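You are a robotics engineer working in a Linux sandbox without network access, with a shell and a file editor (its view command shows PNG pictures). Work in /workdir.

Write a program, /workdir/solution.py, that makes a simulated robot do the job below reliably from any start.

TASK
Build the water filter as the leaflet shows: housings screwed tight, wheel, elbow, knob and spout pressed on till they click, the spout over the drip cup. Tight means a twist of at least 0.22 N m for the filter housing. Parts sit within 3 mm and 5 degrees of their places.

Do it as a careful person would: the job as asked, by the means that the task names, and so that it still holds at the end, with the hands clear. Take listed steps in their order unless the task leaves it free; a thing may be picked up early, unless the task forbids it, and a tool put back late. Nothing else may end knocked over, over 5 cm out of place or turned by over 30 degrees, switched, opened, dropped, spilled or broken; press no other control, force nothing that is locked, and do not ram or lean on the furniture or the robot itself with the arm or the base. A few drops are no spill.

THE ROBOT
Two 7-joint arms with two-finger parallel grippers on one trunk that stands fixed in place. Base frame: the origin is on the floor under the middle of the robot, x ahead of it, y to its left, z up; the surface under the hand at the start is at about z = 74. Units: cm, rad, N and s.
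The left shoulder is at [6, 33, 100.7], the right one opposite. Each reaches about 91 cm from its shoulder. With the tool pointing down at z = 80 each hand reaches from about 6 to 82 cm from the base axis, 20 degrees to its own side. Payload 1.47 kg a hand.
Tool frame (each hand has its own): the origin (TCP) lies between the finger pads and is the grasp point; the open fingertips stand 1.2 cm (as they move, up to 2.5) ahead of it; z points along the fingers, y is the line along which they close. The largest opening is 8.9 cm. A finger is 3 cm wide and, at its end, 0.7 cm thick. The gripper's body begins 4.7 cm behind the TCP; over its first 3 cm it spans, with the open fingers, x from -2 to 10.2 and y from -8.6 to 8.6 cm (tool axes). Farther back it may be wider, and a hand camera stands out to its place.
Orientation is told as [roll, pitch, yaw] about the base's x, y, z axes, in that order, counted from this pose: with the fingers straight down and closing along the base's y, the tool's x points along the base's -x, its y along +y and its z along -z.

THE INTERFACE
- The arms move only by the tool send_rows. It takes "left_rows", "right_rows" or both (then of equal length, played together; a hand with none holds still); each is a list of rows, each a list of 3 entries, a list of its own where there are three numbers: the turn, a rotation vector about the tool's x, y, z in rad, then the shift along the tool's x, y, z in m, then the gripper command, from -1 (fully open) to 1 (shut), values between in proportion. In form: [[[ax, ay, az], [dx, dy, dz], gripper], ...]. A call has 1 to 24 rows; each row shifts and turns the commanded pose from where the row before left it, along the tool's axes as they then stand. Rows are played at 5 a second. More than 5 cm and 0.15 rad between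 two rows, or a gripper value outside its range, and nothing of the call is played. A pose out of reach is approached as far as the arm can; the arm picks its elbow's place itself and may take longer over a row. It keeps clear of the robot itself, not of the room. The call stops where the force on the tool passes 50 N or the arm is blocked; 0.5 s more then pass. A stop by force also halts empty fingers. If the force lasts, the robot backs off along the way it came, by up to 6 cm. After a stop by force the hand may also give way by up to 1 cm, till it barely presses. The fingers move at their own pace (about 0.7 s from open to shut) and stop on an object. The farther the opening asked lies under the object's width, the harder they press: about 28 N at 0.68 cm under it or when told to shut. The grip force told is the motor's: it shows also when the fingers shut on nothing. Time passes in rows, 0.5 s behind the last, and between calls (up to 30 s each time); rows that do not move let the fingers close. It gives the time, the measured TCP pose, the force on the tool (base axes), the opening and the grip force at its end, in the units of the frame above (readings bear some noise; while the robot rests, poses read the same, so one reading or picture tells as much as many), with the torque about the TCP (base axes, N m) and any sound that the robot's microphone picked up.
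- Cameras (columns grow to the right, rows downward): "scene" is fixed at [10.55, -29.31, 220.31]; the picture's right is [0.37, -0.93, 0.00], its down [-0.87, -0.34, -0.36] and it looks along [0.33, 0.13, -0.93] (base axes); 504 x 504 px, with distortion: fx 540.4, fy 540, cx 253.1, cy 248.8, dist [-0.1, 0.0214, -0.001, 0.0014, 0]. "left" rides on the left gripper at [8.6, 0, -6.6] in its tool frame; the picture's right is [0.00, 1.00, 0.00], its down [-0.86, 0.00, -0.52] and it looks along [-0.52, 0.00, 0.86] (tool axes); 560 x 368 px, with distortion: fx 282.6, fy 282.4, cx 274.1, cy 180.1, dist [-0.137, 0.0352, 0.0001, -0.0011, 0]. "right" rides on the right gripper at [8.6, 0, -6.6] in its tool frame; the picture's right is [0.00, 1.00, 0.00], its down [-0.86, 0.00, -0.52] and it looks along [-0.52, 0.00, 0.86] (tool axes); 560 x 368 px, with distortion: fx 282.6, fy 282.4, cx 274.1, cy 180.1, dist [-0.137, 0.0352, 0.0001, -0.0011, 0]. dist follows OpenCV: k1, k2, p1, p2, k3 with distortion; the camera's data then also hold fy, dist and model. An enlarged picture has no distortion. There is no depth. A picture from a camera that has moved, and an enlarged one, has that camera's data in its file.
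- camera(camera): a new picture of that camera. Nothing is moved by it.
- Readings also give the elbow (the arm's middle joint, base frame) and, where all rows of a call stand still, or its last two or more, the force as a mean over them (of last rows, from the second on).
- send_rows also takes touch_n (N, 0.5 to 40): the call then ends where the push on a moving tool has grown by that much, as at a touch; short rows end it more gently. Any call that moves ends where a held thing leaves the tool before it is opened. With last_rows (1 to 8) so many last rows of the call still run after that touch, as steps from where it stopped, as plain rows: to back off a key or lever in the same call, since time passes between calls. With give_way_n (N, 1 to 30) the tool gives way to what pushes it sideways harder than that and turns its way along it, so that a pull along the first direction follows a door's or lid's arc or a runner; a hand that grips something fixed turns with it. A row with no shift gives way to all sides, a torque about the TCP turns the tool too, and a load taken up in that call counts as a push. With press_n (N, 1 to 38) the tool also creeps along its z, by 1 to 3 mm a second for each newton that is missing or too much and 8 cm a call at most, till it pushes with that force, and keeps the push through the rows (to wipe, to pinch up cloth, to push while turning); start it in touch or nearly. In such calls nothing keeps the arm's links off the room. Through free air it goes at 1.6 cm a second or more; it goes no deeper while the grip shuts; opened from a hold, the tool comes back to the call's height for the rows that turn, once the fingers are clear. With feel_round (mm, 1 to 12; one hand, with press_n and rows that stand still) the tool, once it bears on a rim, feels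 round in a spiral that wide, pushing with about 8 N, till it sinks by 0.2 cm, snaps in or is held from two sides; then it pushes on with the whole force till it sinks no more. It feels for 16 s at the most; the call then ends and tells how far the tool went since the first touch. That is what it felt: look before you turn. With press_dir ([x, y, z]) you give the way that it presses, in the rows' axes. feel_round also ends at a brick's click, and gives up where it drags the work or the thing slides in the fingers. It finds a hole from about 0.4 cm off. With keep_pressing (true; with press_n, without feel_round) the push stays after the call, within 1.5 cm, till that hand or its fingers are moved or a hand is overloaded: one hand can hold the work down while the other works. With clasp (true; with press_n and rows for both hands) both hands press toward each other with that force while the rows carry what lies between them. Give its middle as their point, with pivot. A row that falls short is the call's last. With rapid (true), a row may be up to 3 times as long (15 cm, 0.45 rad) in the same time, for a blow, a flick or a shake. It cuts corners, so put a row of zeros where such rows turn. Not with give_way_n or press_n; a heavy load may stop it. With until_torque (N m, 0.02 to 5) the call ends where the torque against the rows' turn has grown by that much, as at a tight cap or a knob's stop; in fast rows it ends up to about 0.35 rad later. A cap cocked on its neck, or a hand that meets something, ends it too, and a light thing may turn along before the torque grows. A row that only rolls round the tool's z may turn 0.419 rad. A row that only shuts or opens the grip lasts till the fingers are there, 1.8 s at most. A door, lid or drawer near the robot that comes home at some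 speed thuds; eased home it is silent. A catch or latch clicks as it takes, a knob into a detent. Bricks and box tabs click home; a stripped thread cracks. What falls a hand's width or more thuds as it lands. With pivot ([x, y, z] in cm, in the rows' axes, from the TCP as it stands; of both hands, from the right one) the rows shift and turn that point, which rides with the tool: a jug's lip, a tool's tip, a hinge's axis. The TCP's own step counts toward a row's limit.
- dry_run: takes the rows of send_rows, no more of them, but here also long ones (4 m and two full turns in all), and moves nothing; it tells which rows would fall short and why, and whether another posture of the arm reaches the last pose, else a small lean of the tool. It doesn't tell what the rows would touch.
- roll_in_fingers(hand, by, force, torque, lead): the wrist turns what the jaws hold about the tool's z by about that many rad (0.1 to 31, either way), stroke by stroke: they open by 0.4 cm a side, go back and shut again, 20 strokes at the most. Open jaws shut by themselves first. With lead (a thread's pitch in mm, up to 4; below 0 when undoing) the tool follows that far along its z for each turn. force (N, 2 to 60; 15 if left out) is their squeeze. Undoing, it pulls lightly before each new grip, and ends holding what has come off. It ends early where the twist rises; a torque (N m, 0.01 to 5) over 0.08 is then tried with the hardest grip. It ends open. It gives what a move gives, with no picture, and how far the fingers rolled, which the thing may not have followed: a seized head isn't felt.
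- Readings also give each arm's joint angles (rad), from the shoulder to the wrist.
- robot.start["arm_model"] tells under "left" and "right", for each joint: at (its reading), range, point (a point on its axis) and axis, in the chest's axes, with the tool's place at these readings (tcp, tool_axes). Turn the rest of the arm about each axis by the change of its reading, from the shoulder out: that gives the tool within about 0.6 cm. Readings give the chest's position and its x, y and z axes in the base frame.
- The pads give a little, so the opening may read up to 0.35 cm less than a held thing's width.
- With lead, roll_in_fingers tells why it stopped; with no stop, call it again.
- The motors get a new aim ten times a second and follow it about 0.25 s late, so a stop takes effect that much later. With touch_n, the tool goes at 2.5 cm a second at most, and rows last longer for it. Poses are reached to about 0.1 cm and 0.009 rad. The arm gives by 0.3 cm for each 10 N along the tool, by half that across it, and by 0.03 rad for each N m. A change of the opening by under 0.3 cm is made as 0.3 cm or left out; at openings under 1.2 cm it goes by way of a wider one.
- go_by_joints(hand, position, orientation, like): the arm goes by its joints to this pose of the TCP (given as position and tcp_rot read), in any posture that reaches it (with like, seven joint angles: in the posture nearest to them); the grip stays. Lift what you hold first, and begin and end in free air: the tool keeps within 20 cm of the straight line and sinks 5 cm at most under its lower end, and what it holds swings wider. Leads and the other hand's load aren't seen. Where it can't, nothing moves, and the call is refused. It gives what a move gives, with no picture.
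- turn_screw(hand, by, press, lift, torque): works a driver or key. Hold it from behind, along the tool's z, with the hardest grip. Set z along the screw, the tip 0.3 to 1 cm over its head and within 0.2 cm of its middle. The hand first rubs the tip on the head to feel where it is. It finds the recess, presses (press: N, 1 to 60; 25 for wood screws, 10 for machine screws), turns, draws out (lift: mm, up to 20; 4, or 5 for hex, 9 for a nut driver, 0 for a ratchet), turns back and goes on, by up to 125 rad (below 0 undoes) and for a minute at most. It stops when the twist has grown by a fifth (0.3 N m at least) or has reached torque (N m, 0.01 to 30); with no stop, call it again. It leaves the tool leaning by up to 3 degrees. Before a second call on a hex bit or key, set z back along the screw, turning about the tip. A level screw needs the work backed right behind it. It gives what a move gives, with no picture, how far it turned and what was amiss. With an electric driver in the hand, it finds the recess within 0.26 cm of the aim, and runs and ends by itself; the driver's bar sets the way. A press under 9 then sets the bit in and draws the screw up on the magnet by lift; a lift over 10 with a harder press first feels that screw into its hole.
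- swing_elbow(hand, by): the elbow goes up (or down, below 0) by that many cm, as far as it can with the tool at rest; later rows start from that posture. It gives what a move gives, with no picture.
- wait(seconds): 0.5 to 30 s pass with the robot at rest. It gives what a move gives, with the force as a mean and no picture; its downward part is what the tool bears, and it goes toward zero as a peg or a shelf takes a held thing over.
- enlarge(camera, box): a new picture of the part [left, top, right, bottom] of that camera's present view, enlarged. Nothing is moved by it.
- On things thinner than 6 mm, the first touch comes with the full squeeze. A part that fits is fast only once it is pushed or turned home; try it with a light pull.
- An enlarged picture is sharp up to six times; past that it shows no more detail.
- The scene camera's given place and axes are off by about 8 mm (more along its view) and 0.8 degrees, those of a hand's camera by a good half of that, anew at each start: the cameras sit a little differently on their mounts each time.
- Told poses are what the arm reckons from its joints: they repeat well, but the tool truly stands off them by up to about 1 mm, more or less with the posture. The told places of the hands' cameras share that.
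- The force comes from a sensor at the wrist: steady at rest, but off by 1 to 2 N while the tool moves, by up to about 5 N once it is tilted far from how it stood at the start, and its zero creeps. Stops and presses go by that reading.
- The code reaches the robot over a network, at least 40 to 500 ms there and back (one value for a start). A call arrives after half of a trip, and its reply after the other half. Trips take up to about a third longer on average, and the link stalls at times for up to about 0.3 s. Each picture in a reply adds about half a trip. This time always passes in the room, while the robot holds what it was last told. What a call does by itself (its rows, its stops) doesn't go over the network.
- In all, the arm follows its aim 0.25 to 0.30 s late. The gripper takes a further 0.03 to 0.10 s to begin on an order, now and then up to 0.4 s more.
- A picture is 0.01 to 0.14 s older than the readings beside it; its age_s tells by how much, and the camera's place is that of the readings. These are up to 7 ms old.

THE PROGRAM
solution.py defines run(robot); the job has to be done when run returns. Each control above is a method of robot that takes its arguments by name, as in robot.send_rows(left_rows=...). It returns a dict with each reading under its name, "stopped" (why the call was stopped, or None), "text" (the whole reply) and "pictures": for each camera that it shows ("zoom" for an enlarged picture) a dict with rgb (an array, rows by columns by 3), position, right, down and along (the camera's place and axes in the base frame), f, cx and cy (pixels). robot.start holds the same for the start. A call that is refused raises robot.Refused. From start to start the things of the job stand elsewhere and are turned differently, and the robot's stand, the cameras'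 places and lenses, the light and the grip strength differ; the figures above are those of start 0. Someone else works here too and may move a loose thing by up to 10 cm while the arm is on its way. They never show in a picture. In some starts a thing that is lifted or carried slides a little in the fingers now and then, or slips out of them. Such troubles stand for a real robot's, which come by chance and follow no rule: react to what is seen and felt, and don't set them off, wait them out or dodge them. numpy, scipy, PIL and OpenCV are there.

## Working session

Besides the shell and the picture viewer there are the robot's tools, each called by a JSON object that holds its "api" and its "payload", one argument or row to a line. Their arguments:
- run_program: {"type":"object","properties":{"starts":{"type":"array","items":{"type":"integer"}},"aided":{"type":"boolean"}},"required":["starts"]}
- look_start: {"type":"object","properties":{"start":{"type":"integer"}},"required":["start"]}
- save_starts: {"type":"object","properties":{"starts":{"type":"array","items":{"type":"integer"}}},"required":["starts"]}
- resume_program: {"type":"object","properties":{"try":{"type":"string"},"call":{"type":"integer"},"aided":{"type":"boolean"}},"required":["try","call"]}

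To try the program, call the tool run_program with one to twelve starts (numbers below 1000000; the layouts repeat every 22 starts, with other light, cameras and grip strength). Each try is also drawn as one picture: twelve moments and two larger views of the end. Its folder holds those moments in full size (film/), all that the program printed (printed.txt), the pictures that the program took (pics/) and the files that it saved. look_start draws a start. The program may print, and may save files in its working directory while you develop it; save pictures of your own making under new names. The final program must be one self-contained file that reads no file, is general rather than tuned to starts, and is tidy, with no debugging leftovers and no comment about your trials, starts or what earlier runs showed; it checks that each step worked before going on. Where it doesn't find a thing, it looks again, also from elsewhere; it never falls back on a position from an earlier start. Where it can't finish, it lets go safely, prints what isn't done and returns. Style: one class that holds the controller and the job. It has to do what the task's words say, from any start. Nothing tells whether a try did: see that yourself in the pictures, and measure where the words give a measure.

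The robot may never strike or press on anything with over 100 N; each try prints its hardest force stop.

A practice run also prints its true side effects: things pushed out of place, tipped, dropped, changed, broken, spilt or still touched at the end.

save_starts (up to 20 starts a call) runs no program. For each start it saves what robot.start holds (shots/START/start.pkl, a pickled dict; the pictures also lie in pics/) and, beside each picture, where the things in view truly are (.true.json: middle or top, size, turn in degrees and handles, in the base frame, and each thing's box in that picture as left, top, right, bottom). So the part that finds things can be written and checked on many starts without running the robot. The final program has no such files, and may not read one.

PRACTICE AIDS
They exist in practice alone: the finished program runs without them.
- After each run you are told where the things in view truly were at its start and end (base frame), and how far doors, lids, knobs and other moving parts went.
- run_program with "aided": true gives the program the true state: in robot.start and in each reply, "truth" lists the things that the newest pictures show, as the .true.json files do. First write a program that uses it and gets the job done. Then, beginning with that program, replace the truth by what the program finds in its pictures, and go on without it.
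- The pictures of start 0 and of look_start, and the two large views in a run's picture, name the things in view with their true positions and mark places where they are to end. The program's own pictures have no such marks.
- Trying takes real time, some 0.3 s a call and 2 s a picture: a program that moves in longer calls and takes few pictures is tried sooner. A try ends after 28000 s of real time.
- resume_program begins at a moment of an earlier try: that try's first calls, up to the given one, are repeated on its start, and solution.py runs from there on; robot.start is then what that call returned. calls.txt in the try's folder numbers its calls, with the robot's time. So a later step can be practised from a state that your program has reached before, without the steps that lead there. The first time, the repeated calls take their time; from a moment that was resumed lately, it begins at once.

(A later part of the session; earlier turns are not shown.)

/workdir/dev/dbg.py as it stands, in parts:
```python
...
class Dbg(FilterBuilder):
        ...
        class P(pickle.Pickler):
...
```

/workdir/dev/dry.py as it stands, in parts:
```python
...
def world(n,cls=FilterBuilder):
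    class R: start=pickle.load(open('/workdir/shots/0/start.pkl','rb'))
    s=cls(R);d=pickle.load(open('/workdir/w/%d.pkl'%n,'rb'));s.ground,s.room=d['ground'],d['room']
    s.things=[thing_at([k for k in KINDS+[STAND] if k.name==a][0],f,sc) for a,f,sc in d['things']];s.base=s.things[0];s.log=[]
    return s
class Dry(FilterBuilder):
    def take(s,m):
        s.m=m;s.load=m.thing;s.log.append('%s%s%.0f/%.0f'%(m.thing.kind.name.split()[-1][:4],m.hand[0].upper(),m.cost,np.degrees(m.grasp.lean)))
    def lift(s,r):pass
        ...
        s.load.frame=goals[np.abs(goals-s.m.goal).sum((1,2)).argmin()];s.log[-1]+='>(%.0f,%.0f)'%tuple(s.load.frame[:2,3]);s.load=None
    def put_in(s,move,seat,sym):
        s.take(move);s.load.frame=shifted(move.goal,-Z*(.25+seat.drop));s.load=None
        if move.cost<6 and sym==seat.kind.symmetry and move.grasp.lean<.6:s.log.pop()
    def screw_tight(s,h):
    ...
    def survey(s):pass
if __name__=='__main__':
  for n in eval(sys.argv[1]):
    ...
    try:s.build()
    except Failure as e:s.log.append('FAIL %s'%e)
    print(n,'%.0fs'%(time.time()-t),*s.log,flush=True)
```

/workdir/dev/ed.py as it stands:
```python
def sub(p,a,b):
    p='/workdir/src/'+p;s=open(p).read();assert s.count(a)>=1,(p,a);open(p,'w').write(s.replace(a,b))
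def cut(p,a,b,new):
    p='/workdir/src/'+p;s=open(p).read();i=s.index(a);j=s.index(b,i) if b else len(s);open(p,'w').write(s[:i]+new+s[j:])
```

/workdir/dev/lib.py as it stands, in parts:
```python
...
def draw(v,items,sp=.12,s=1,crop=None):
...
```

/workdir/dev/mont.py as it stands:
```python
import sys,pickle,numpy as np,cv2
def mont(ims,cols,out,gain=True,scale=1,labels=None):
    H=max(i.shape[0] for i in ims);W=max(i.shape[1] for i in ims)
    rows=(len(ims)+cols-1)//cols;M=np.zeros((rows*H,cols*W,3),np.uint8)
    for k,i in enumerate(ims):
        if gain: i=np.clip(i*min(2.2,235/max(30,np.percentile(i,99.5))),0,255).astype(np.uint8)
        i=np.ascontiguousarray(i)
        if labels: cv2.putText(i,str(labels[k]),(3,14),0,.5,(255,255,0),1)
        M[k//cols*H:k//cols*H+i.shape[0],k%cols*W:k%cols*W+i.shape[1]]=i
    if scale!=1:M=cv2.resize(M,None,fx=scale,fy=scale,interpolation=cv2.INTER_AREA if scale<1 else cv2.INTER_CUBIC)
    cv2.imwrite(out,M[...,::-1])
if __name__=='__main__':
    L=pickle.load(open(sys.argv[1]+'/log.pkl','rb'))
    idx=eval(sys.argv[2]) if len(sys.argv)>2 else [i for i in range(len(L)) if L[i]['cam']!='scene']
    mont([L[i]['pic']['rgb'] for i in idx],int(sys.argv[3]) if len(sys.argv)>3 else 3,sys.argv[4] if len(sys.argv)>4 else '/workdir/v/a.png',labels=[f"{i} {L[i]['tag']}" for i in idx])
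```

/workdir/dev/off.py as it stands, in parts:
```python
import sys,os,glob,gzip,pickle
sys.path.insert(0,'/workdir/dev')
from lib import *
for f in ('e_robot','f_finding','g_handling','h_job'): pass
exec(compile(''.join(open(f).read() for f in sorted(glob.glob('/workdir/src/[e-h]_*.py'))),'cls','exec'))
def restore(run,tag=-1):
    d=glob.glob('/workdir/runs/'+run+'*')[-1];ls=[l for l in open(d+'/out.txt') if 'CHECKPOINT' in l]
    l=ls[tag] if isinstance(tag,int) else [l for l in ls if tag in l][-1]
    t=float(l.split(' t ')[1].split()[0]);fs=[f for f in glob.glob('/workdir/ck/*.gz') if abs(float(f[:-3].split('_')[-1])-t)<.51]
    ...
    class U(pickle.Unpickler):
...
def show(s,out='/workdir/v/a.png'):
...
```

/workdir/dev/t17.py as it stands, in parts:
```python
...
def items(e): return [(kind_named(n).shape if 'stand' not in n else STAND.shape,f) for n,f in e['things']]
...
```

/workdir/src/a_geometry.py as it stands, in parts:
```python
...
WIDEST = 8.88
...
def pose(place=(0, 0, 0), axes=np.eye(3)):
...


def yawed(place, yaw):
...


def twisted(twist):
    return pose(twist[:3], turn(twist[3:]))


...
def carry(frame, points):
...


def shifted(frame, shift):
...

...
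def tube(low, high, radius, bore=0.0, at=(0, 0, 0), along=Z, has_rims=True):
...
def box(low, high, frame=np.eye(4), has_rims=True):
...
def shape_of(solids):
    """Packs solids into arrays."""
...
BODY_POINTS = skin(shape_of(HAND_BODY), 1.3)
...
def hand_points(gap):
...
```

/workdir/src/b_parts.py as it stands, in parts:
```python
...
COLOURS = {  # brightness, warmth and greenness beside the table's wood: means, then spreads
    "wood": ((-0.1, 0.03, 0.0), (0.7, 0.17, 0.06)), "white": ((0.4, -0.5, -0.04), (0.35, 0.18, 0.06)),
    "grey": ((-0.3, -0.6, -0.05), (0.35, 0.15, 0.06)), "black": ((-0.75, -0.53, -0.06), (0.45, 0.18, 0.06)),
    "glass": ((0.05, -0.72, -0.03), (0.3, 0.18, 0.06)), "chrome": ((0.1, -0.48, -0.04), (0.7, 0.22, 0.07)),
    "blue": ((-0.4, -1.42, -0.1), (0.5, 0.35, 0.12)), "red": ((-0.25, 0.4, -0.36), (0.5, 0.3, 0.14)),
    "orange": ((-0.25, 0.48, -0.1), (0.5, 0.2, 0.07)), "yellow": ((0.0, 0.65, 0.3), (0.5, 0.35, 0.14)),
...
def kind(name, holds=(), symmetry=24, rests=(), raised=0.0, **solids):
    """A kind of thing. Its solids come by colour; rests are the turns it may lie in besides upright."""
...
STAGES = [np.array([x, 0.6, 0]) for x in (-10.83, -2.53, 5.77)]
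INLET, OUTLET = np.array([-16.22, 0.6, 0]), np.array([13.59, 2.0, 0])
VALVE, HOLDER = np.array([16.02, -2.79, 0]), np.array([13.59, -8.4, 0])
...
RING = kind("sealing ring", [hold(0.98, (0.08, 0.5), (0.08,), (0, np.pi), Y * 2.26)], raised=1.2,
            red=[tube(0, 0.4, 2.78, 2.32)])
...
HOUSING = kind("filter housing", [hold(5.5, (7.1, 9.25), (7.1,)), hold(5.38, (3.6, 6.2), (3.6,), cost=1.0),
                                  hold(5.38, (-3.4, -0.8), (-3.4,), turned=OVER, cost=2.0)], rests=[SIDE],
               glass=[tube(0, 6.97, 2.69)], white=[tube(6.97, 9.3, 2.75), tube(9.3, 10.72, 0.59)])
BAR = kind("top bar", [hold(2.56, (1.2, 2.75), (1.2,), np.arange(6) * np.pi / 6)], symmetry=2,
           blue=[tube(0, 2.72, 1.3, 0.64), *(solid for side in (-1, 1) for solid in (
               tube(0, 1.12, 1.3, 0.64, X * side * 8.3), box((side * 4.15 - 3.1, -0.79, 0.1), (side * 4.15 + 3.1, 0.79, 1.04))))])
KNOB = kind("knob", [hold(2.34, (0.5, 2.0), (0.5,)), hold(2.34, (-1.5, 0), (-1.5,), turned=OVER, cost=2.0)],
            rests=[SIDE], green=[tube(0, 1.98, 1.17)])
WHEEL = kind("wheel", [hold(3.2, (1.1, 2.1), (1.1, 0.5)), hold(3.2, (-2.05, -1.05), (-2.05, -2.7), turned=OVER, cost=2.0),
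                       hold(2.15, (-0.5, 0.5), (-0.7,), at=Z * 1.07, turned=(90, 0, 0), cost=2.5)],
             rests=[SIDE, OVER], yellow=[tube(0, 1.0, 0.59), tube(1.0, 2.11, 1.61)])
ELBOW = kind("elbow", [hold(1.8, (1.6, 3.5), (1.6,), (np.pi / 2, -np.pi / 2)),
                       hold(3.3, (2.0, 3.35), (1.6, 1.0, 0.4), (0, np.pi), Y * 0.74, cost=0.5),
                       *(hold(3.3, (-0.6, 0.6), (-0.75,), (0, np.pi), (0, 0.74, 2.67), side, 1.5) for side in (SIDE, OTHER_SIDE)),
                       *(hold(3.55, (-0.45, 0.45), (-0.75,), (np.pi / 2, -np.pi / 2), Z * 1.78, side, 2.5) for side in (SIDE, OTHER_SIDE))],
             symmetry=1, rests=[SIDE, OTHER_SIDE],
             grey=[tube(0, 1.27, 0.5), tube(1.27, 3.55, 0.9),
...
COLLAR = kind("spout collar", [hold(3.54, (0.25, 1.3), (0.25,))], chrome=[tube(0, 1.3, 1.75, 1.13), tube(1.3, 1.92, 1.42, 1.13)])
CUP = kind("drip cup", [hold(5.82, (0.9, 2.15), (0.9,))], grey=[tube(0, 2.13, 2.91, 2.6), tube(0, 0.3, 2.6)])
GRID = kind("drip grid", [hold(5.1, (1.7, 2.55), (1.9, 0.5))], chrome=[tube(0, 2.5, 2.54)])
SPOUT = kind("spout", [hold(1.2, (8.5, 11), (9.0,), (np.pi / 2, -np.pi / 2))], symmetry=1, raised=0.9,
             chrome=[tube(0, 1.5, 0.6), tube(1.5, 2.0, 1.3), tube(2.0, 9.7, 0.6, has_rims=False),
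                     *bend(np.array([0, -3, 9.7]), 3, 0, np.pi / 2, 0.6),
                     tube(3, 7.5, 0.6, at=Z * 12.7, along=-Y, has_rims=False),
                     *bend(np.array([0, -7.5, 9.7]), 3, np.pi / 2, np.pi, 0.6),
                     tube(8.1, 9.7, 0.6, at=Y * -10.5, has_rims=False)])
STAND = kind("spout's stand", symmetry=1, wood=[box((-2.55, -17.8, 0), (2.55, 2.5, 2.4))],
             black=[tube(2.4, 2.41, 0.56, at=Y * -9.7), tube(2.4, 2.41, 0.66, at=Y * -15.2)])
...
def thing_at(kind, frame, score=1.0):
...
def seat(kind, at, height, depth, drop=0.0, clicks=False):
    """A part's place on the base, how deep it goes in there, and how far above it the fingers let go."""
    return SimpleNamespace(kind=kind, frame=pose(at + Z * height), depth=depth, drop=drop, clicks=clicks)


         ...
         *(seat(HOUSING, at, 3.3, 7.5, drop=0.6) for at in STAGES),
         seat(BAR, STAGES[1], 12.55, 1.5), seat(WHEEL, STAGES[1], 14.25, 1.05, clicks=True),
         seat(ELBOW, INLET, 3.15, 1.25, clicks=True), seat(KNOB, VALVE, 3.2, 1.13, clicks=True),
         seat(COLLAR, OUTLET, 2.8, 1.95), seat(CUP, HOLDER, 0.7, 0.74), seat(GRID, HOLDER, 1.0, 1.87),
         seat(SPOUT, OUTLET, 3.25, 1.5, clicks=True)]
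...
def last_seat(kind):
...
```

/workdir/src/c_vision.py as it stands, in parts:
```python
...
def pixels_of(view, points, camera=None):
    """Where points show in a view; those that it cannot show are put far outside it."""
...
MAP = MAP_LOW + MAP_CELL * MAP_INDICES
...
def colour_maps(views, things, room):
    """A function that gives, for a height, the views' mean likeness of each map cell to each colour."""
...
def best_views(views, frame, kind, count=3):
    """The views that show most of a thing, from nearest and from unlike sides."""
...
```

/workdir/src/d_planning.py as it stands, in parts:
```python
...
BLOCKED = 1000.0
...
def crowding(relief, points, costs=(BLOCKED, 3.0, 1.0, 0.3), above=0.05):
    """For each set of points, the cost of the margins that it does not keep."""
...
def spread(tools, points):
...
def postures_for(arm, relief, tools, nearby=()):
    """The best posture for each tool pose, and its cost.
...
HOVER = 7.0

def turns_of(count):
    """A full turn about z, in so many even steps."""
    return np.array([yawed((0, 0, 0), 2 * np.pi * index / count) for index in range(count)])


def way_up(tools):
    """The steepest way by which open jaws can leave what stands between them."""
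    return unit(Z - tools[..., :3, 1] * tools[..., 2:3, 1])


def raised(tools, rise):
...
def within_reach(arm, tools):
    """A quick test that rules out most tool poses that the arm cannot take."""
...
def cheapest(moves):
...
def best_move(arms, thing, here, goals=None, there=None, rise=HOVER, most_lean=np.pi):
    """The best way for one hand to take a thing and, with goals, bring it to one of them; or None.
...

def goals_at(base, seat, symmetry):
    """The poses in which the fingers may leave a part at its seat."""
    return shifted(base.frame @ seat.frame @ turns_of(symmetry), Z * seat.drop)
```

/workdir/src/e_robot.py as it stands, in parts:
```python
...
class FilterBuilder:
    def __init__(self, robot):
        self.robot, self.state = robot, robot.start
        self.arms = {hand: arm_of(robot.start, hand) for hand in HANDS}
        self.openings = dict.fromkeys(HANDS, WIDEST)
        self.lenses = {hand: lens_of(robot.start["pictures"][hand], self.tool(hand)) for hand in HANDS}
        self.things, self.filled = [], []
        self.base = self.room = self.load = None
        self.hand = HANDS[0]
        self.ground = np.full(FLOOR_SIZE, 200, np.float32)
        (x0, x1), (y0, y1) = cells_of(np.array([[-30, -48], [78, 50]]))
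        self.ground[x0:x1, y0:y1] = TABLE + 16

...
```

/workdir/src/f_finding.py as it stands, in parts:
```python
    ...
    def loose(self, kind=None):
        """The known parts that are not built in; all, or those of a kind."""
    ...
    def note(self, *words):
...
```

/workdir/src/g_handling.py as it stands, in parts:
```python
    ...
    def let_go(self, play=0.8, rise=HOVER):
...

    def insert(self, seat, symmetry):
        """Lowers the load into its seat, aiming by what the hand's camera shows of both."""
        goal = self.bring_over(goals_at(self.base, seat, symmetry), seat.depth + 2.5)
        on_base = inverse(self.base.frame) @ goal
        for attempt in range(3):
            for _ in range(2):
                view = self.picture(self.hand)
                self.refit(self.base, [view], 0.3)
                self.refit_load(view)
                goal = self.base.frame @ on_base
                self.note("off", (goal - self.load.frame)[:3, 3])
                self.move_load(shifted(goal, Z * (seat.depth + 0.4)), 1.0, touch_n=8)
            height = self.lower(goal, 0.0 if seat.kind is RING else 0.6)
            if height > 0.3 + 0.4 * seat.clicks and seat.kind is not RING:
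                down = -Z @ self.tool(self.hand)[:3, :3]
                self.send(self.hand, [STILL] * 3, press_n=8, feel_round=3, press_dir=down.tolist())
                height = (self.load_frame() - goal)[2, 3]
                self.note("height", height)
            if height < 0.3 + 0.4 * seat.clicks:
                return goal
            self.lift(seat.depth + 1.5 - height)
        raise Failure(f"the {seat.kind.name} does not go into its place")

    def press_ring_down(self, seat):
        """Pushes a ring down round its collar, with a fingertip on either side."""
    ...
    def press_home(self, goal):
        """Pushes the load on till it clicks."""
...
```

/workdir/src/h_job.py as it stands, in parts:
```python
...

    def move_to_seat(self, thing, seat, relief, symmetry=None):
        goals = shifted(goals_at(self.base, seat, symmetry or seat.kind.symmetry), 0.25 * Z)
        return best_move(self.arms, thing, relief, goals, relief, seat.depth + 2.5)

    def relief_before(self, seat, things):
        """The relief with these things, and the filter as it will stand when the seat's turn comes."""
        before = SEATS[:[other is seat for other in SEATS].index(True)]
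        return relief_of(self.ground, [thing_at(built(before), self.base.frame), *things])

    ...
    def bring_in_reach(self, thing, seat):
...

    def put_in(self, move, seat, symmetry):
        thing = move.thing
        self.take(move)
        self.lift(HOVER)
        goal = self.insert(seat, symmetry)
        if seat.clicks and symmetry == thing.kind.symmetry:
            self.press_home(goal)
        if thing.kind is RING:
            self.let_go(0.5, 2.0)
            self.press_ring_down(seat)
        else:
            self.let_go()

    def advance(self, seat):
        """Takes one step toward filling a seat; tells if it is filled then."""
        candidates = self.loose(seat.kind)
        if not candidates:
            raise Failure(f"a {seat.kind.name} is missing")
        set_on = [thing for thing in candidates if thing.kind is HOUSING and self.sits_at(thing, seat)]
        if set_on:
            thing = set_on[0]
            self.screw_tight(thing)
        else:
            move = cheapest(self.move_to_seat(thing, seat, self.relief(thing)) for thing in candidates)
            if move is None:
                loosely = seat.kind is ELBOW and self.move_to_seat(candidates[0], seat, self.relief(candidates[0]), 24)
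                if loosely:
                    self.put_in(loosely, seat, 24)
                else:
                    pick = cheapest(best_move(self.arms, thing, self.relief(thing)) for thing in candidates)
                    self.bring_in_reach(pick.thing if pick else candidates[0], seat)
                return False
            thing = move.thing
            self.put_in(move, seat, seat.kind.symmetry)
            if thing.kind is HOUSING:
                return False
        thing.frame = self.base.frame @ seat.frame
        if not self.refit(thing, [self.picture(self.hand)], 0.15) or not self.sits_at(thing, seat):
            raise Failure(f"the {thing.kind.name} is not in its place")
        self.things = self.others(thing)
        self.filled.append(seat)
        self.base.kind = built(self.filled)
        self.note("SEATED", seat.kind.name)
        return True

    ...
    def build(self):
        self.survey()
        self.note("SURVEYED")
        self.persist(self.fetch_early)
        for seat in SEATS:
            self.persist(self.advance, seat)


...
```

```bash
cd /workdir/dev; cat > /tmp/t.py <<'E'
import sys; sys.path.insert(0,'/workdir/dev')
from dry import *
for n in eval(sys.argv[1]):
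    s=world(n,Dry);q=last_seat(ELBOW);el=s.loose(ELBOW)[0]
    rest=[t for t in s.things if t.kind in (STAND,KNOB,COLLAR,CUP,GRID,WHEEL,SPOUT)]
    r=s.relief_before(last_seat(WHEEL),rest)
    out=[]
    for at,h in ((STAGES[1],14.0),):
      for k in range(0,360,30):
        f=s.base.frame@yawed(at+Z*h,np.radians(k))
        on=s.move_to_seat(thing_at(ELBOW,f),q,r)
        m=on and best_move(s.arms,el,r,shifted(f[None],.25*Z),r,3.8)
        if on: out.append('%d:%s%.0f/%.0f<%s'%(k,on.hand[0],on.cost,np.degrees(on.grasp.lean),'%s%.0f'%(m.hand[0],m.cost) if m else '-'))
    print(n,s.base.frame[:2,3].round(),el.frame[:2,3].round(),*out,flush=True)
E
export OMP_NUM_THREADS=1; (timeout 560 python /tmp/t.py "range(22,32)" > /tmp/w1 2>&1 & timeout 560 python /tmp/t.py "range(32,42)" > /tmp/w2 2>&1; wait); cat /tmp/w1 /tmp/w2
```

```text
22 [ 66. -14.] [ 47. -34.] 0:l3/30<r5 30:l2/15<- 60:l2/15<- 90:l3/30<- 120:l4/45<- 150:r5/0<- 180:r5/0<- 210:r5/0<r4 240:r5/0<r3 270:r5/0<r3 300:r5/0<r3 330:r5/0<r5
23 [65. -8.] [ 80. -40.] 0:l2/15<- 30:l2/15<- 60:l2/15<- 90:l2/15<- 120:l2/15<- 300:r10/90<r4 330:r9/90<r13
24 [66. -3.] [ 78. -41.] 0:l2/15<- 30:l2/15<- 60:l2/15<- 90:l2/15<- 120:l2/15<- 150:l3/15<-
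25 [65. -3.] [ 57. -36.] 0:l2/15<r4 30:l2/15<- 60:l2/15<- 90:l2/15<- 120:l2/15<- 150:l3/15<- 180:l9/0<- 210:l11/0<r5 240:l12/0<r3 300:l10/90<r3 330:r9/90<r4
26 [66. -3.] [ 78. -36.] 0:l2/15<- 30:l2/15<- 60:l2/15<- 90:l2/15<- 120:l2/15<- 300:l10/90<- 330:r9/90<-
27 [48. -3.] [ 64. -48.] 0:r2/15<- 30:r3/15<- 60:r3/15<- 90:r2/15<- 120:r2/15<- 150:r2/15<- 180:r2/15<- 210:r2/15<- 240:r2/15<- 270:r2/15<- 300:r2/15<- 330:r2/15<-
28 [65. -3.] [ 78. -35.] 0:l2/15<- 30:l2/15<- 60:l2/15<- 90:l2/15<- 120:l2/15<- 150:l3/15<- 180:l11/0<- 210:l11/0<- 240:l12/0<- 300:l9/90<- 330:r8/90<-
29 [66. -5.] [ 82. -32.] 0:l2/15<- 30:l2/15<- 60:l2/15<- 90:l2/15<- 120:l2/15<- 300:l9/90<- 330:r8/90<-
30 [52.  4.] [ 78. -21.] 0:l2/15<- 30:l2/15<- 60:l2/15<- 90:l2/15<- 120:l2/15<r4 150:r2/15<r6 180:l2/15<r6 210:l2/15<r10 240:l2/15<r4 270:l2/15<r4 300:l2/15<r4 330:l2/15<r6
31 [64. -4.] [ 45. -14.] 0:l2/15<r8 30:l2/15<r7 60:l2/15<- 90:l2/15<- 120:l2/15<- 150:l2/15<- 180:l6/0<l10 210:l11/0<l7 240:l11/0<l4 270:l12/0<r4 300:l12/90<l4 330:r8/90<r8
32 [50. -2.] [ 45. -29.] 0:l5/0<r5 30:l5/0<r4 60:l5/0<r3 90:l5/0<r3 120:l5/0<r3 150:l6/0<r6 180:l5/0<- 210:l5/0<- 240:l5/0<- 270:l5/0<r5 300:l5/0<r3 330:l5/0<r4
33 [59. -9.] [ 46. -14.] 0:r2/15<r5 30:r2/15<r5 60:r2/15<l3 90:r2/15<l3 120:r2/15<l3 150:r2/15<r5 180:r2/15<r5 210:r2/15<r5 240:r2/15<- 270:r2/15<- 300:r2/15<- 330:r2/15<l9
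34 [52. -4.] [ 79. -37.] 0:r5/0<- 30:r5/0<- 60:r5/0<- 90:r5/0<- 120:r5/0<- 150:r5/0<- 180:r5/0<- 210:r6/0<- 240:r5/0<- 270:r5/0<- 300:r5/0<- 330:r5/0<-
35 [65. -4.] [ 77. -45.] 0:l2/15<- 30:l2/15<- 60:l2/15<- 90:l2/15<- 120:l2/15<- 150:l2/15<- 180:l12/0<- 210:l12/0<- 240:l12/0<- 300:l9/90<- 330:r8/90<-
36 [65. -4.] [ 46. -42.] 0:l2/15<- 30:l2/15<- 60:l2/15<- 90:l2/15<- 120:l2/15<- 150:l2/15<- 180:l12/0<- 210:l12/0<- 240:l12/0<- 300:l10/90<- 330:r9/90<-
37 [65. -3.] [ 67. -25.] 0:l2/15<- 30:l2/15<- 60:l2/15<- 90:l2/15<- 120:l2/15<- 150:l2/15<- 180:l9/0<- 210:l11/0<- 240:l12/0<- 300:l13/90<- 330:r9/90<-
38 [65. -4.] [ 46. -36.] 0:l2/15<- 30:l2/15<- 60:l2/15<- 90:l2/15<- 120:l2/15<- 150:l3/15<- 180:l12/0<- 210:l12/0<r9 240:l12/0<r4 270:l8/75<r4 300:l8/75<r5 330:r8/75<-
39 [65. -8.] [ 55. -31.] 0:l2/15<r4 30:l2/15<r14 60:l2/15<- 90:l2/15<- 120:l2/15<- 270:l7/60<r3 300:r7/60<r3 330:r7/60<r4
40 [ 65. -13.] [ 74. -34.] 0:l3/30<- 30:l2/15<- 60:l2/15<- 90:l2/15<- 120:l3/30<- 150:r5/0<- 180:r5/0<- 210:r5/0<r6 240:r5/0<r4 270:r5/0<r5 300:r5/0<r5 330:r5/0<r9
41 [65. -4.] [ 82. -28.] 0:l2/15<- 30:l2/15<- 60:l2/15<- 90:l2/15<- 120:l2/15<- 150:l2/15<- 180:l9/0<- 210:l11/0<- 240:l12/0<-
```

```bash
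cd /workdir/dev; cat > /tmp/e.py <<'E'
import sys; sys.path.insert(0,'/workdir/dev')
from ed import *
sub('b_parts.py','''    return SimpleNamespace(kind=kind, frame=pose(at + Z * height), depth=depth, drop=drop, clicks=clicks)
''','''    frame = pose(at + Z * height)
    return SimpleNamespace(kind=kind, frame=frame, frames=frame @ turns_of(kind.symmetry), depth=depth, drop=drop, clicks=clicks)
''')
sub('b_parts.py','''         seat(BAR, STAGES[1], 12.55, 1.5), seat(WHEEL, STAGES[1], 14.25, 1.05, clicks=True),
         seat(ELBOW, INLET, 3.15, 1.25, clicks=True), seat(KNOB, VALVE, 3.2, 1.13, clicks=True),
''','''         seat(BAR, STAGES[1], 12.55, 1.5), seat(KNOB, VALVE, 3.2, 1.13, clicks=True),
         seat(ELBOW, INLET, 3.15, 1.25, clicks=True), seat(WHEEL, STAGES[1], 14.25, 1.05, clicks=True),
''')
sub('d_planning.py','''def turns_of(count):
    """A full turn about z, in so many even steps."""
    return np.array([yawed((0, 0, 0), 2 * np.pi * index / count) for index in range(count)])


''','')
sub('a_geometry.py','def twisted','''def turns_of(count):
    """A full turn about z, in so many even steps."""
    return np.array([yawed((0, 0, 0), 2 * np.pi * index / count) for index in range(count)])


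def is_upright(frame):
    return frame[2, 2] > 0.98


def twisted''')
cut('d_planning.py','def goals_at',None,'''def goals_at(base, seat):
    """The poses in which the fingers may leave a part at its seat."""
    return shifted(base.frame @ seat.frames, Z * seat.drop)
''')
sub('g_handling.py','def insert(self, seat, symmetry):','def insert(self, seat):')
sub('g_handling.py','goals_at(self.base, seat, symmetry)','goals_at(self.base, seat)')
cut('h_job.py','    def move_to_seat','    def relief_before','''    def move_to_seat(self, thing, seat, relief):
        """The best move of a thing to its seat, or of a lying elbow to its perch; or None."""
        if thing.kind is ELBOW and not is_upright(thing.frame):
            seat = self.perch
        move = best_move(self.arms, thing, relief, shifted(goals_at(self.base, seat), 0.25 * Z), relief, seat.depth + 2.5)
        return move and SimpleNamespace(**vars(move), seat=seat)

    def choose_perch(self):
        """The ways to stand the elbow in the bar's empty socket, so that it can be gripped anew from above."""
        inlet, perch = last_seat(ELBOW), seat(ELBOW, STAGES[1], 14.0, 1.27)
        relief, frames = self.relief_before(inlet, []), perch.frame @ turns_of(24)
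        moves = [self.move_to_seat(thing_at(ELBOW, self.base.frame @ frame), inlet, relief) for frame in frames]
        costs = np.array([move.cost if move else BLOCKED for move in moves])
        perch.frames = frames[costs < costs.min() + 2]
        return perch

''')
cut('h_job.py','    def put_in','    def advance','''    def put_in(self, move):
        thing, seat = move.thing, move.seat
        self.take(move)
        self.lift(HOVER)
        goal = self.insert(seat)
        if seat.clicks:
            self.press_home(goal)
        if thing.kind is RING:
            self.let_go(0.5, 2.0)
            self.press_ring_down(seat)
        else:
            self.let_go()
        thing.frame = shifted(goal, -Z * seat.drop * (thing.kind is not HOUSING))

''')
cut('h_job.py','            if move is None:\n                loosely','        thing.frame = self.base.frame @ seat.frame','''            if move is None:
                pick = cheapest(best_move(self.arms, thing, self.relief(thing)) for thing in candidates)
                self.bring_in_reach(pick.thing if pick else candidates[0], seat)
                return False
            thing = move.thing
            self.put_in(move)
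            if thing.kind is HOUSING or move.seat is not seat:
                return False
''')
sub('h_job.py','''        self.note("SURVEYED")
''','''        self.perch = self.choose_perch()
        self.note("SURVEYED")
''')
sub('e_robot.py','self.base = self.room = self.load = None','self.base = self.room = self.load = self.perch = None')
E
python /tmp/e.py; python - <<'E'
p='/workdir/dev/dry.py';s=open(p).read()
s=s.replace("def put_in(s,move,seat,sym):\n","def put_in(s,move):\n        seat=move.seat\n").replace("sym==seat.kind.symmetry and","seat.kind is not ELBOW and")
s=s.replace("    except Failure as e:s.log.append('FAIL %s'%e)","    except Failure as e:s.log.append('FAIL %s'%e);show(s,'/workdir/v/f%d.png'%n)")
open(p,'w').write(s)
E
cat > dry.sh <<'E'
export OMP_NUM_THREADS=1; cd /workdir/dev; (timeout 570 python dry.py "${1:-range(22,32)}" > /tmp/w1 2>&1 & timeout 570 python dry.py "${2:-range(32,42)}" > /tmp/w2 2>&1; wait); cat /tmp/w1 /tmp/w2
E
sh dry.sh
```

```text
22 10s barL3/30>(38,4) cartL3/45 spouR4/60>(72,-54) capR8/0 housL6/75 elboR5/75 elboL3/30 gridR2/30>(44,0) spouR4/45
23 15s barR2/15>(46,2) ringL0/0>(40,19) housL3/60 housL7/90 elboR2/90>(46,-1) elboR4/75 elboL2/15 wheeR5/90 spouR12/30
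24 20s barL2/30>(45,2) housL3/45 housL6/75 housL9/90>(50,9) spouR1/15>(71,-28) elboR4/90>(45,0) elboR4/75 elboL2/15 collR4/45 gridR1/15>(44,0)
25 12s barR1/15>(45,4) housL4/75 housL4/75 elboR4/75 elboL2/15 gridR2/15>(44,0)
26 48s barL2/30>(54,3) spouR1/15>(71,-28) elboR9/90>(46,-1) elboR4/75 elboL2/15 collR1/15>(44,0) collL0/0>(44,0) collL0/0>(44,0) collL0/0>(44,0) collL0/0>(44,0) collL0/0>(44,0) collL0/0>(44,0) collL0/0>(44,0) collL0/0>(44,0) collL0/0>(44,0) FAIL loop
27 13s housR3/45 housL5/90 housL6/75 spouR1/0>(71,-25) elboR6/45 elboR2/15
28 12s barL1/15>(39,-13) housL4/60 housL8/105>(49,3) FAIL no hand can get at the elbow
29 17s barL2/30>(44,-1) ringL1/0>(52,11) cartL3/45 capR3/45 housL9/90 spouR1/15>(71,-27) elboR5/90>(46,-1) elboR4/75 elboL2/15 collL5/60
30 7s housL3/45 housL4/60 housL6/90 elboR4/90 elboL2/15 FAIL no hand can get at the drip cup
31 7s FAIL no hand can get at the sediment cartridge
32 11s capR5/60 housL3/60 housL6/90 elboR3/90 elboL5/0
33 7s housL3/45 housL3/45 FAIL no hand can get at the filter housing
34 18s spouR1/15>(72,-28) housL3/45 housL4/60 housL6/90 elboR3/105>(50,8) elboL3/90 elboR5/0 gridL4/30>(49,9)
35 7s barL2/15>(52,-0) FAIL no hand can get at the sealing ring
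36 21s barL2/15>(44,-0) knobL2/15>(52,0) capR4/45 housL7/75 elboR4/90>(46,1) elboL5/30 elboL2/15
37 22s elboR11/90>(43,-1) cartL3/45 housL3/60 housL3/60 housL6/90 elboR4/75 elboL2/15
38 18s barR1/0>(44,-1) housL6/90 elboR3/90>(46,1) elboL5/30 elboL3/15 FAIL no hand can get at the spout collar
39 15s housL5/90 housL6/105>(47,3) housL7/90>(47,3) elboR4/75 elboL2/15 spouR1/15>(73,-33)
40 13s cartL3/45 capR9/60 spouR3/45>(71,-53) capR5/45 housL9/90 elboR2/90>(46,-1) elboR4/75 elboL3/30
41 21s barL1/15>(46,-6) capR3/45 housL4/60 housL5/90 housL6/105>(48,5) spouR2/15>(71,-43) elboR10/90>(46,1) elboL5/30 elboL2/15 gridR1/15>(44,0)
```

```bash
cd /workdir/dev; python - <<'E'
import cv2
from mont import mont
ns=[26,38,30,28,31,33,35]
mont([cv2.resize(cv2.imread('/workdir/v/f%d.png'%n)[...,::-1],None,fx=.6,fy=.6,interpolation=cv2.INTER_AREA) for n in ns],3,'/workdir/v/a.png',labels=ns)
E
```

```text
(no output)
```

View /workdir/v/a.png

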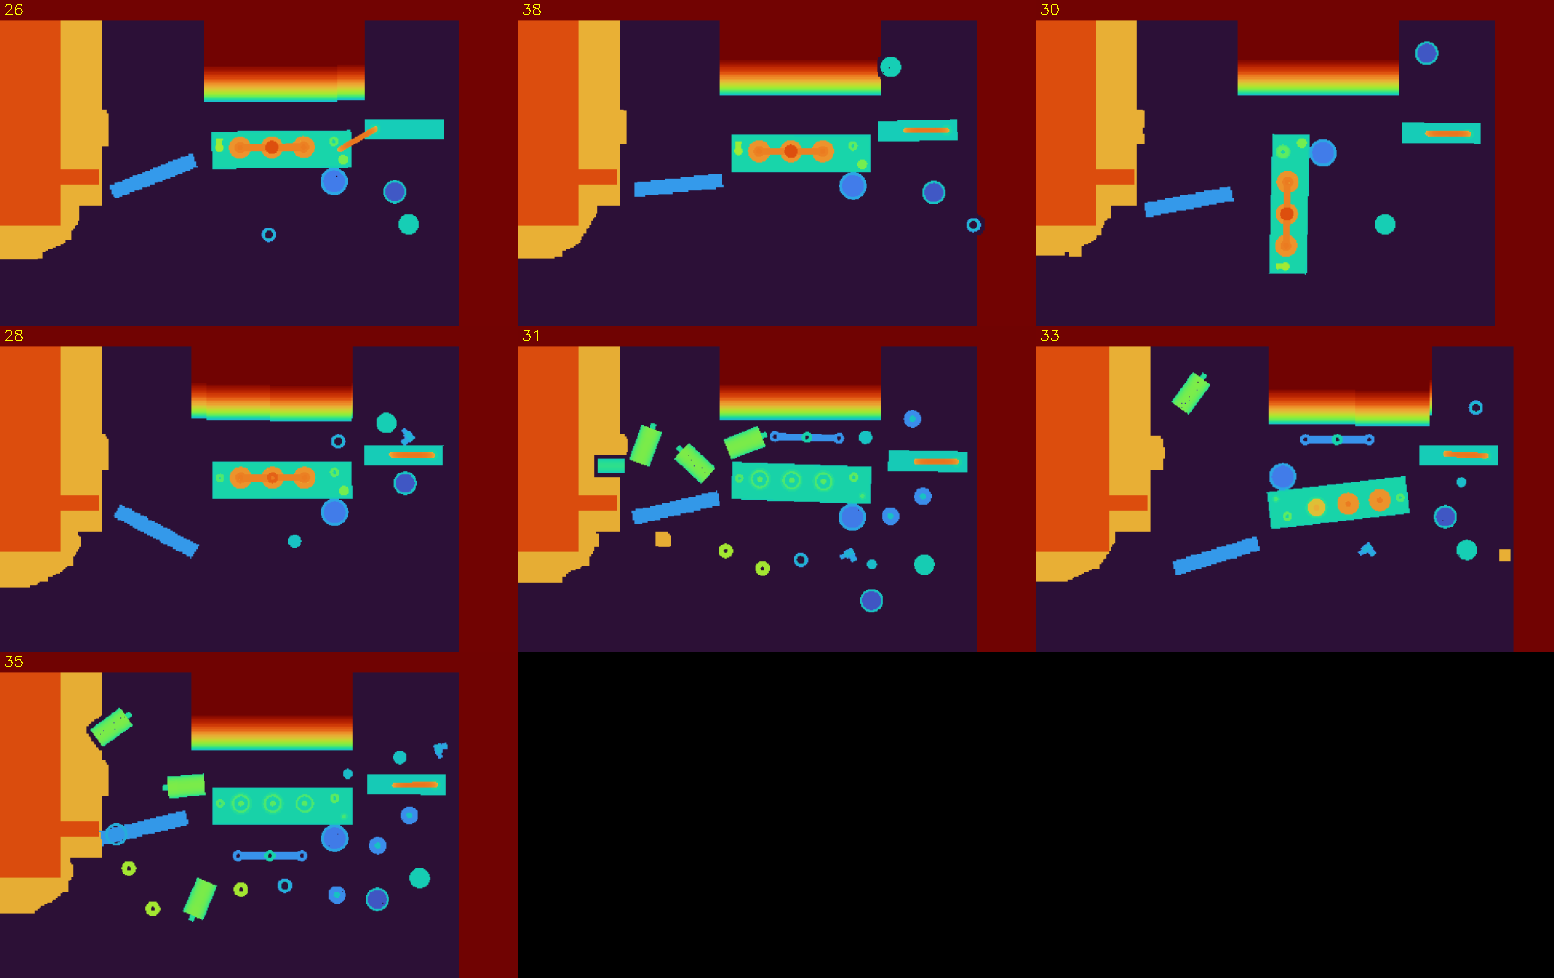

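```bash
cd /workdir/dev; cat > why.py <<'E'
from dry import *
def why(s,thing,relief=None):
    relief=s.relief(thing) if relief is None else relief
    frames=thing.frame@turns_of(thing.kind.symmetry);print(thing.kind.name,thing.frame[:3,3])
    for hand,arm in s.arms.items():
        tools=np.concatenate([frames@g.tool for g in thing.kind.grasps]);w=np.repeat([g.width for g in thing.kind.grasps],len(frames))
        a=within_reach(arm,tools);n=[a.sum()]
        for i in np.flatnonzero(a): a[i]=crowding(relief,carry(tools[i],hand_points(min(w[i]+1,WIDEST))[:-len(BODY_POINTS)]),(1,0,0,0))==0
        n.append(a.sum());a&=crowding(relief,spread(tools,BODY_POINTS),(0,1,0,0),.5)==0;n.append(a.sum())
        if a.any():
            t=tools[a];flat=relief*0+74
            c0=postures_for(arm,flat,t)[1]<BLOCKED;c1=postures_for(arm,flat,raised(t,HOVER),[t])[1]<BLOCKED;c2=postures_for(arm,relief,raised(t,HOVER),[t])[1]<BLOCKED
            n+=[c0.sum(),c1.sum(),c2.sum()]
        print(' ',hand,'reach/fingers/body/ik/ik+hover/arm',*n)
if __name__=='__main__':
  for n,k in ((38,COLLAR),(30,CUP),(28,ELBOW),(33,HOUSING),(35,RING)):
    s=world(n,Dry)
    try:s.build()
    except Failure:pass
    t=s.loose(k)[0];print(n,'wall',MAP[50,np.flatnonzero(s.room[50]==0)[0]]);why(s,t);why(s,t,s.relief(t,*s.loose()))
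E
python why.py
```

```text
38 wall [ 42.  -49.2]
spout collar [ 46.484 -48.558  74.   ]
  left reach/fingers/body/ik/ik+hover/arm 0 0 0
  right reach/fingers/body/ik/ik+hover/arm 432 7 0
spout collar [ 46.484 -48.558  74.   ]
  left reach/fingers/body/ik/ik+hover/arm 0 0 0
  right reach/fingers/body/ik/ik+hover/arm 432 13 0
30 wall [ 42.  -49.2]
drip cup [ 91.185 -31.685  74.   ]
  left reach/fingers/body/ik/ik+hover/arm 0 0 0
  right reach/fingers/body/ik/ik+hover/arm 82 34 3 3 3 0
drip cup [ 91.185 -31.685  74.   ]
  left reach/fingers/body/ik/ik+hover/arm 0 0 0
  right reach/fingers/body/ik/ik+hover/arm 82 34 4 4 4 3
28 wall [ 42.  -49.2]
elbow [ 78.087 -34.959  74.895]
  left reach/fingers/body/ik/ik+hover/arm 0 0 0
  right reach/fingers/body/ik/ik+hover/arm 176 0 0
elbow [ 78.087 -34.959  74.895]
  left reach/fingers/body/ik/ik+hover/arm 0 0 0
  right reach/fingers/body/ik/ik+hover/arm 176 0 0
33 wall [ 42. -54.]
filter housing [83.75  32.448 76.75 ]
  left reach/fingers/body/ik/ik+hover/arm 110 12 4 4 4 4
  right reach/fingers/body/ik/ik+hover/arm 0 0 0
filter housing [83.75  32.448 76.75 ]
  left reach/fingers/body/ik/ik+hover/arm 110 12 4 4 4 4
  right reach/fingers/body/ik/ik+hover/arm 0 0 0
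35 wall [ 42.  -49.2]
sealing ring [57.539 39.767 75.2  ]
  left reach/fingers/body/ik/ik+hover/arm 48 20 0
  right reach/fingers/body/ik/ik+hover/arm 0 0 0
sealing ring [57.539 39.767 75.2  ]
  left reach/fingers/body/ik/ik+hover/arm 48 20 0
  right reach/fingers/body/ik/ik+hover/arm 0 0 0
```

```bash
cd /workdir/dev; cat > /tmp/t.py <<'E'
import sys; sys.path.insert(0,'/workdir/dev')
from dry import *
ims=[]
for n,p in ((38,(46.5,-48.5,74)),(30,(91,-31.7,74)),(28,(78,-35,74)),(35,(57.5,39.8,74))):
    L,vs,ls=survey(n);s=world(n)
    if n==38: print([(t['name'],t['centre']) for t in L['truth'] if 'collar' in t['name'] or 'grid' in t['name']],[(t.kind.name,t.frame[:2,3]) for t in s.things if t.kind in (GRID,COLLAR)])
    for v in best_views(vs,pose(p),CUP,2):
        c=pixels_of(v,np.array([p]))[0]
        im=draw(v,[(t.kind.shape,t.frame) for t in s.things],.3,2)
        ims.append(cv2.getRectSubPix(im,(380,380),tuple(map(float,c*2))))
mont(ims,4,'/workdir/v/a.png')
E
python /tmp/t.py
```

```text
[('spout collar', [88.0, -28.2, 75.0]), ('drip grid', [45.6, -47.0, 75.3])] [('drip grid', array([ 87.647, -27.029])), ('spout collar', array([ 46.484, -48.558]))]
```

View /workdir/v/a.png

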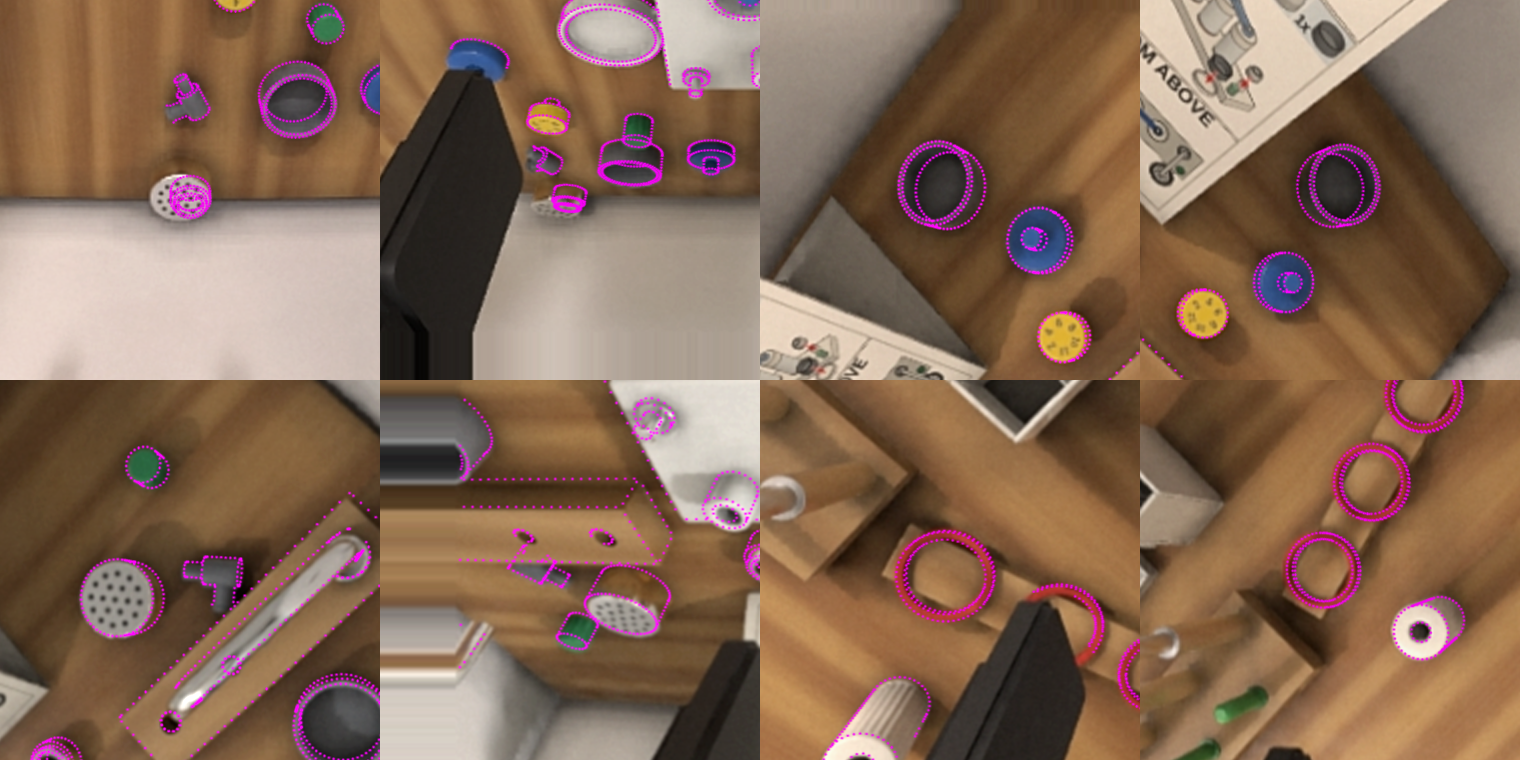

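```bash
cd /workdir/dev; cat > /tmp/t.py <<'E'
import sys; sys.path.insert(0,'/workdir/dev')
from dry import *
ims=[]
for n in (35,31,23):
    L,vs,ls=survey(n);s=world(n)
    green = cv2.blur(colour_maps(vs, s.things, s.room)(6)[list(COLOURS).index("green")], (2, 2))
    pegs = MAP[(green > 70) & (MAP[..., 1] > 30) & (MAP[..., 0] < 66)];x0,y0=np.median(pegs[:, 0]), pegs[:, 1].min();print(n,x0,y0,len(pegs))
    p=np.array([x0+8,y0-2,76])
    for v in best_views(vs,pose(p),CUP,2):
        im=draw(v,[(shape_of([box((x0-3,y0-4.5,74),(x0+30,y0+10,74.1)),tube(74,89,.5,at=(x0+4.5,y0-3.3,0)),tube(74,80,.5,at=(x0,y0,0))]),np.eye(4))],.3,1.5)
        c=pixels_of(v,np.array([p]))[0]
        ims.append(cv2.getRectSubPix(im,(480,480),tuple(map(float,c*1.5))))
mont(ims,3,'/workdir/v/a.png')
E
python /tmp/t.py
```

```text
35 54.4 48.0 50
31 54.4 48.0 44
23 54.4 44.80000000000001 48
```

View /workdir/v/a.png

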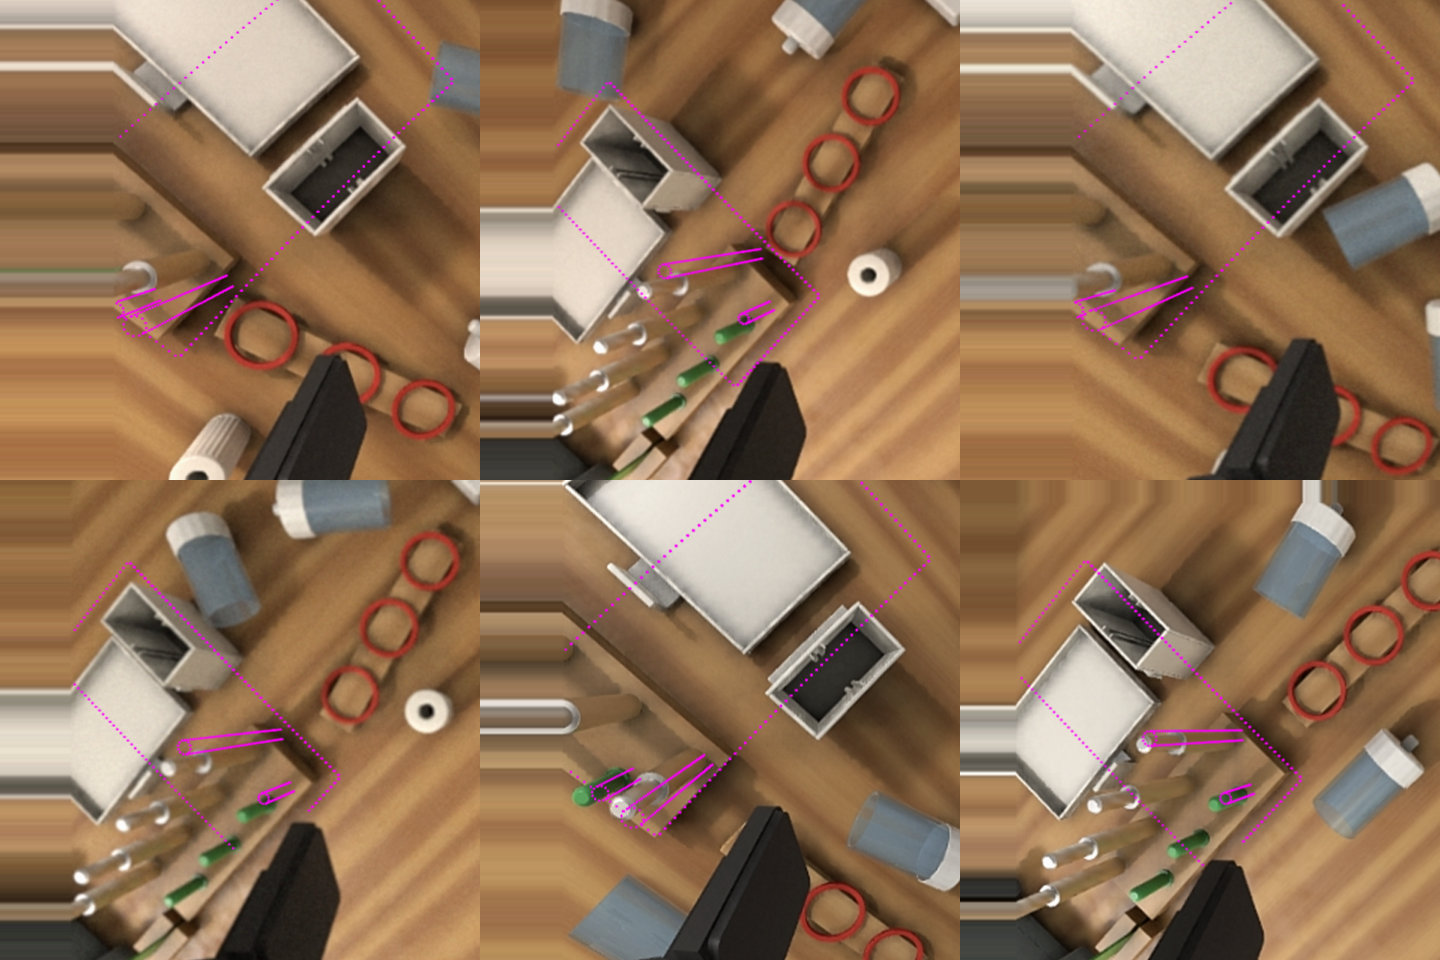

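```bash
cd /workdir/dev; cat > /tmp/t.py <<'E'
import sys; sys.path.insert(0,'/workdir/dev')
from dry import *
L,vs,ls=survey(23);p=np.array([54.4+8,44.8-2,76])
A,B=best_views(vs,pose(p),CUP,2)
def px(v,u,o): return pixels_of(v,np.array([p]))[0]+(np.array(u)-o-239.5)/1.5
for nm,a,b in (('box far -y',(903,649),(1104,564)),('box near -y',(818,738),(1184,648)),('box far +y',(857,603),(1073,602)),('post',(622,805),(1146,740)),('peg',(580,797),(1214,804)),('board far',(735,762),(1222,720)),('board near',(660,835),(1283,773)),('tray far',(849,552),(1079,627)),('tray near',(748,653),(1158,710))):
    u=[px(A,a,(480,480)),px(B,b,(960,480))];P=tri([A,B],u);print(nm,P,[np.linalg.norm(pixels_of(v,P[None])[0]-w).round(1) for v,w in zip((A,B),u)])
for nm,b,z in (('post2',(1094,804),89),('post3',(1050,861),89),('post4',(1052,897),89),('peg2',(1174,851),80),('peg3',(1137,895),80)):print(nm,onz(B,px(B,b,(960,480)),z))
E
python /tmp/t.py
```

```text
box far -y [75.383 37.025 82.186] [np.float64(0.3), np.float64(0.3)]
box near -y [66.492 37.256 79.904] [np.float64(6.0), np.float64(4.8)]
box far +y [75.358 41.348 82.176] [np.float64(0.0), np.float64(0.0)]
post [59.044 42.077 88.741] [np.float64(2.8), np.float64(1.8)]
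peg [54.319 45.159 81.694] [np.float64(0.4), np.float64(0.2)]
board far [60.607 40.317 76.906] [np.float64(6.0), np.float64(4.6)]
board near [52.753 40.299 76.567] [np.float64(1.9), np.float64(1.4)]
tray far [78.962 45.253 75.454] [np.float64(1.1), np.float64(0.9)]
tray near [67.273 45.44  74.322] [np.float64(4.3), np.float64(3.1)]
post2 [[58.957 48.025 89.   ]]
post3 [[58.884 53.996 89.   ]]
post4 [[57.083 56.12  89.   ]]
peg2 [[54.633 52.113 80.   ]]
peg3 [[54.542 58.303 80.   ]]
```

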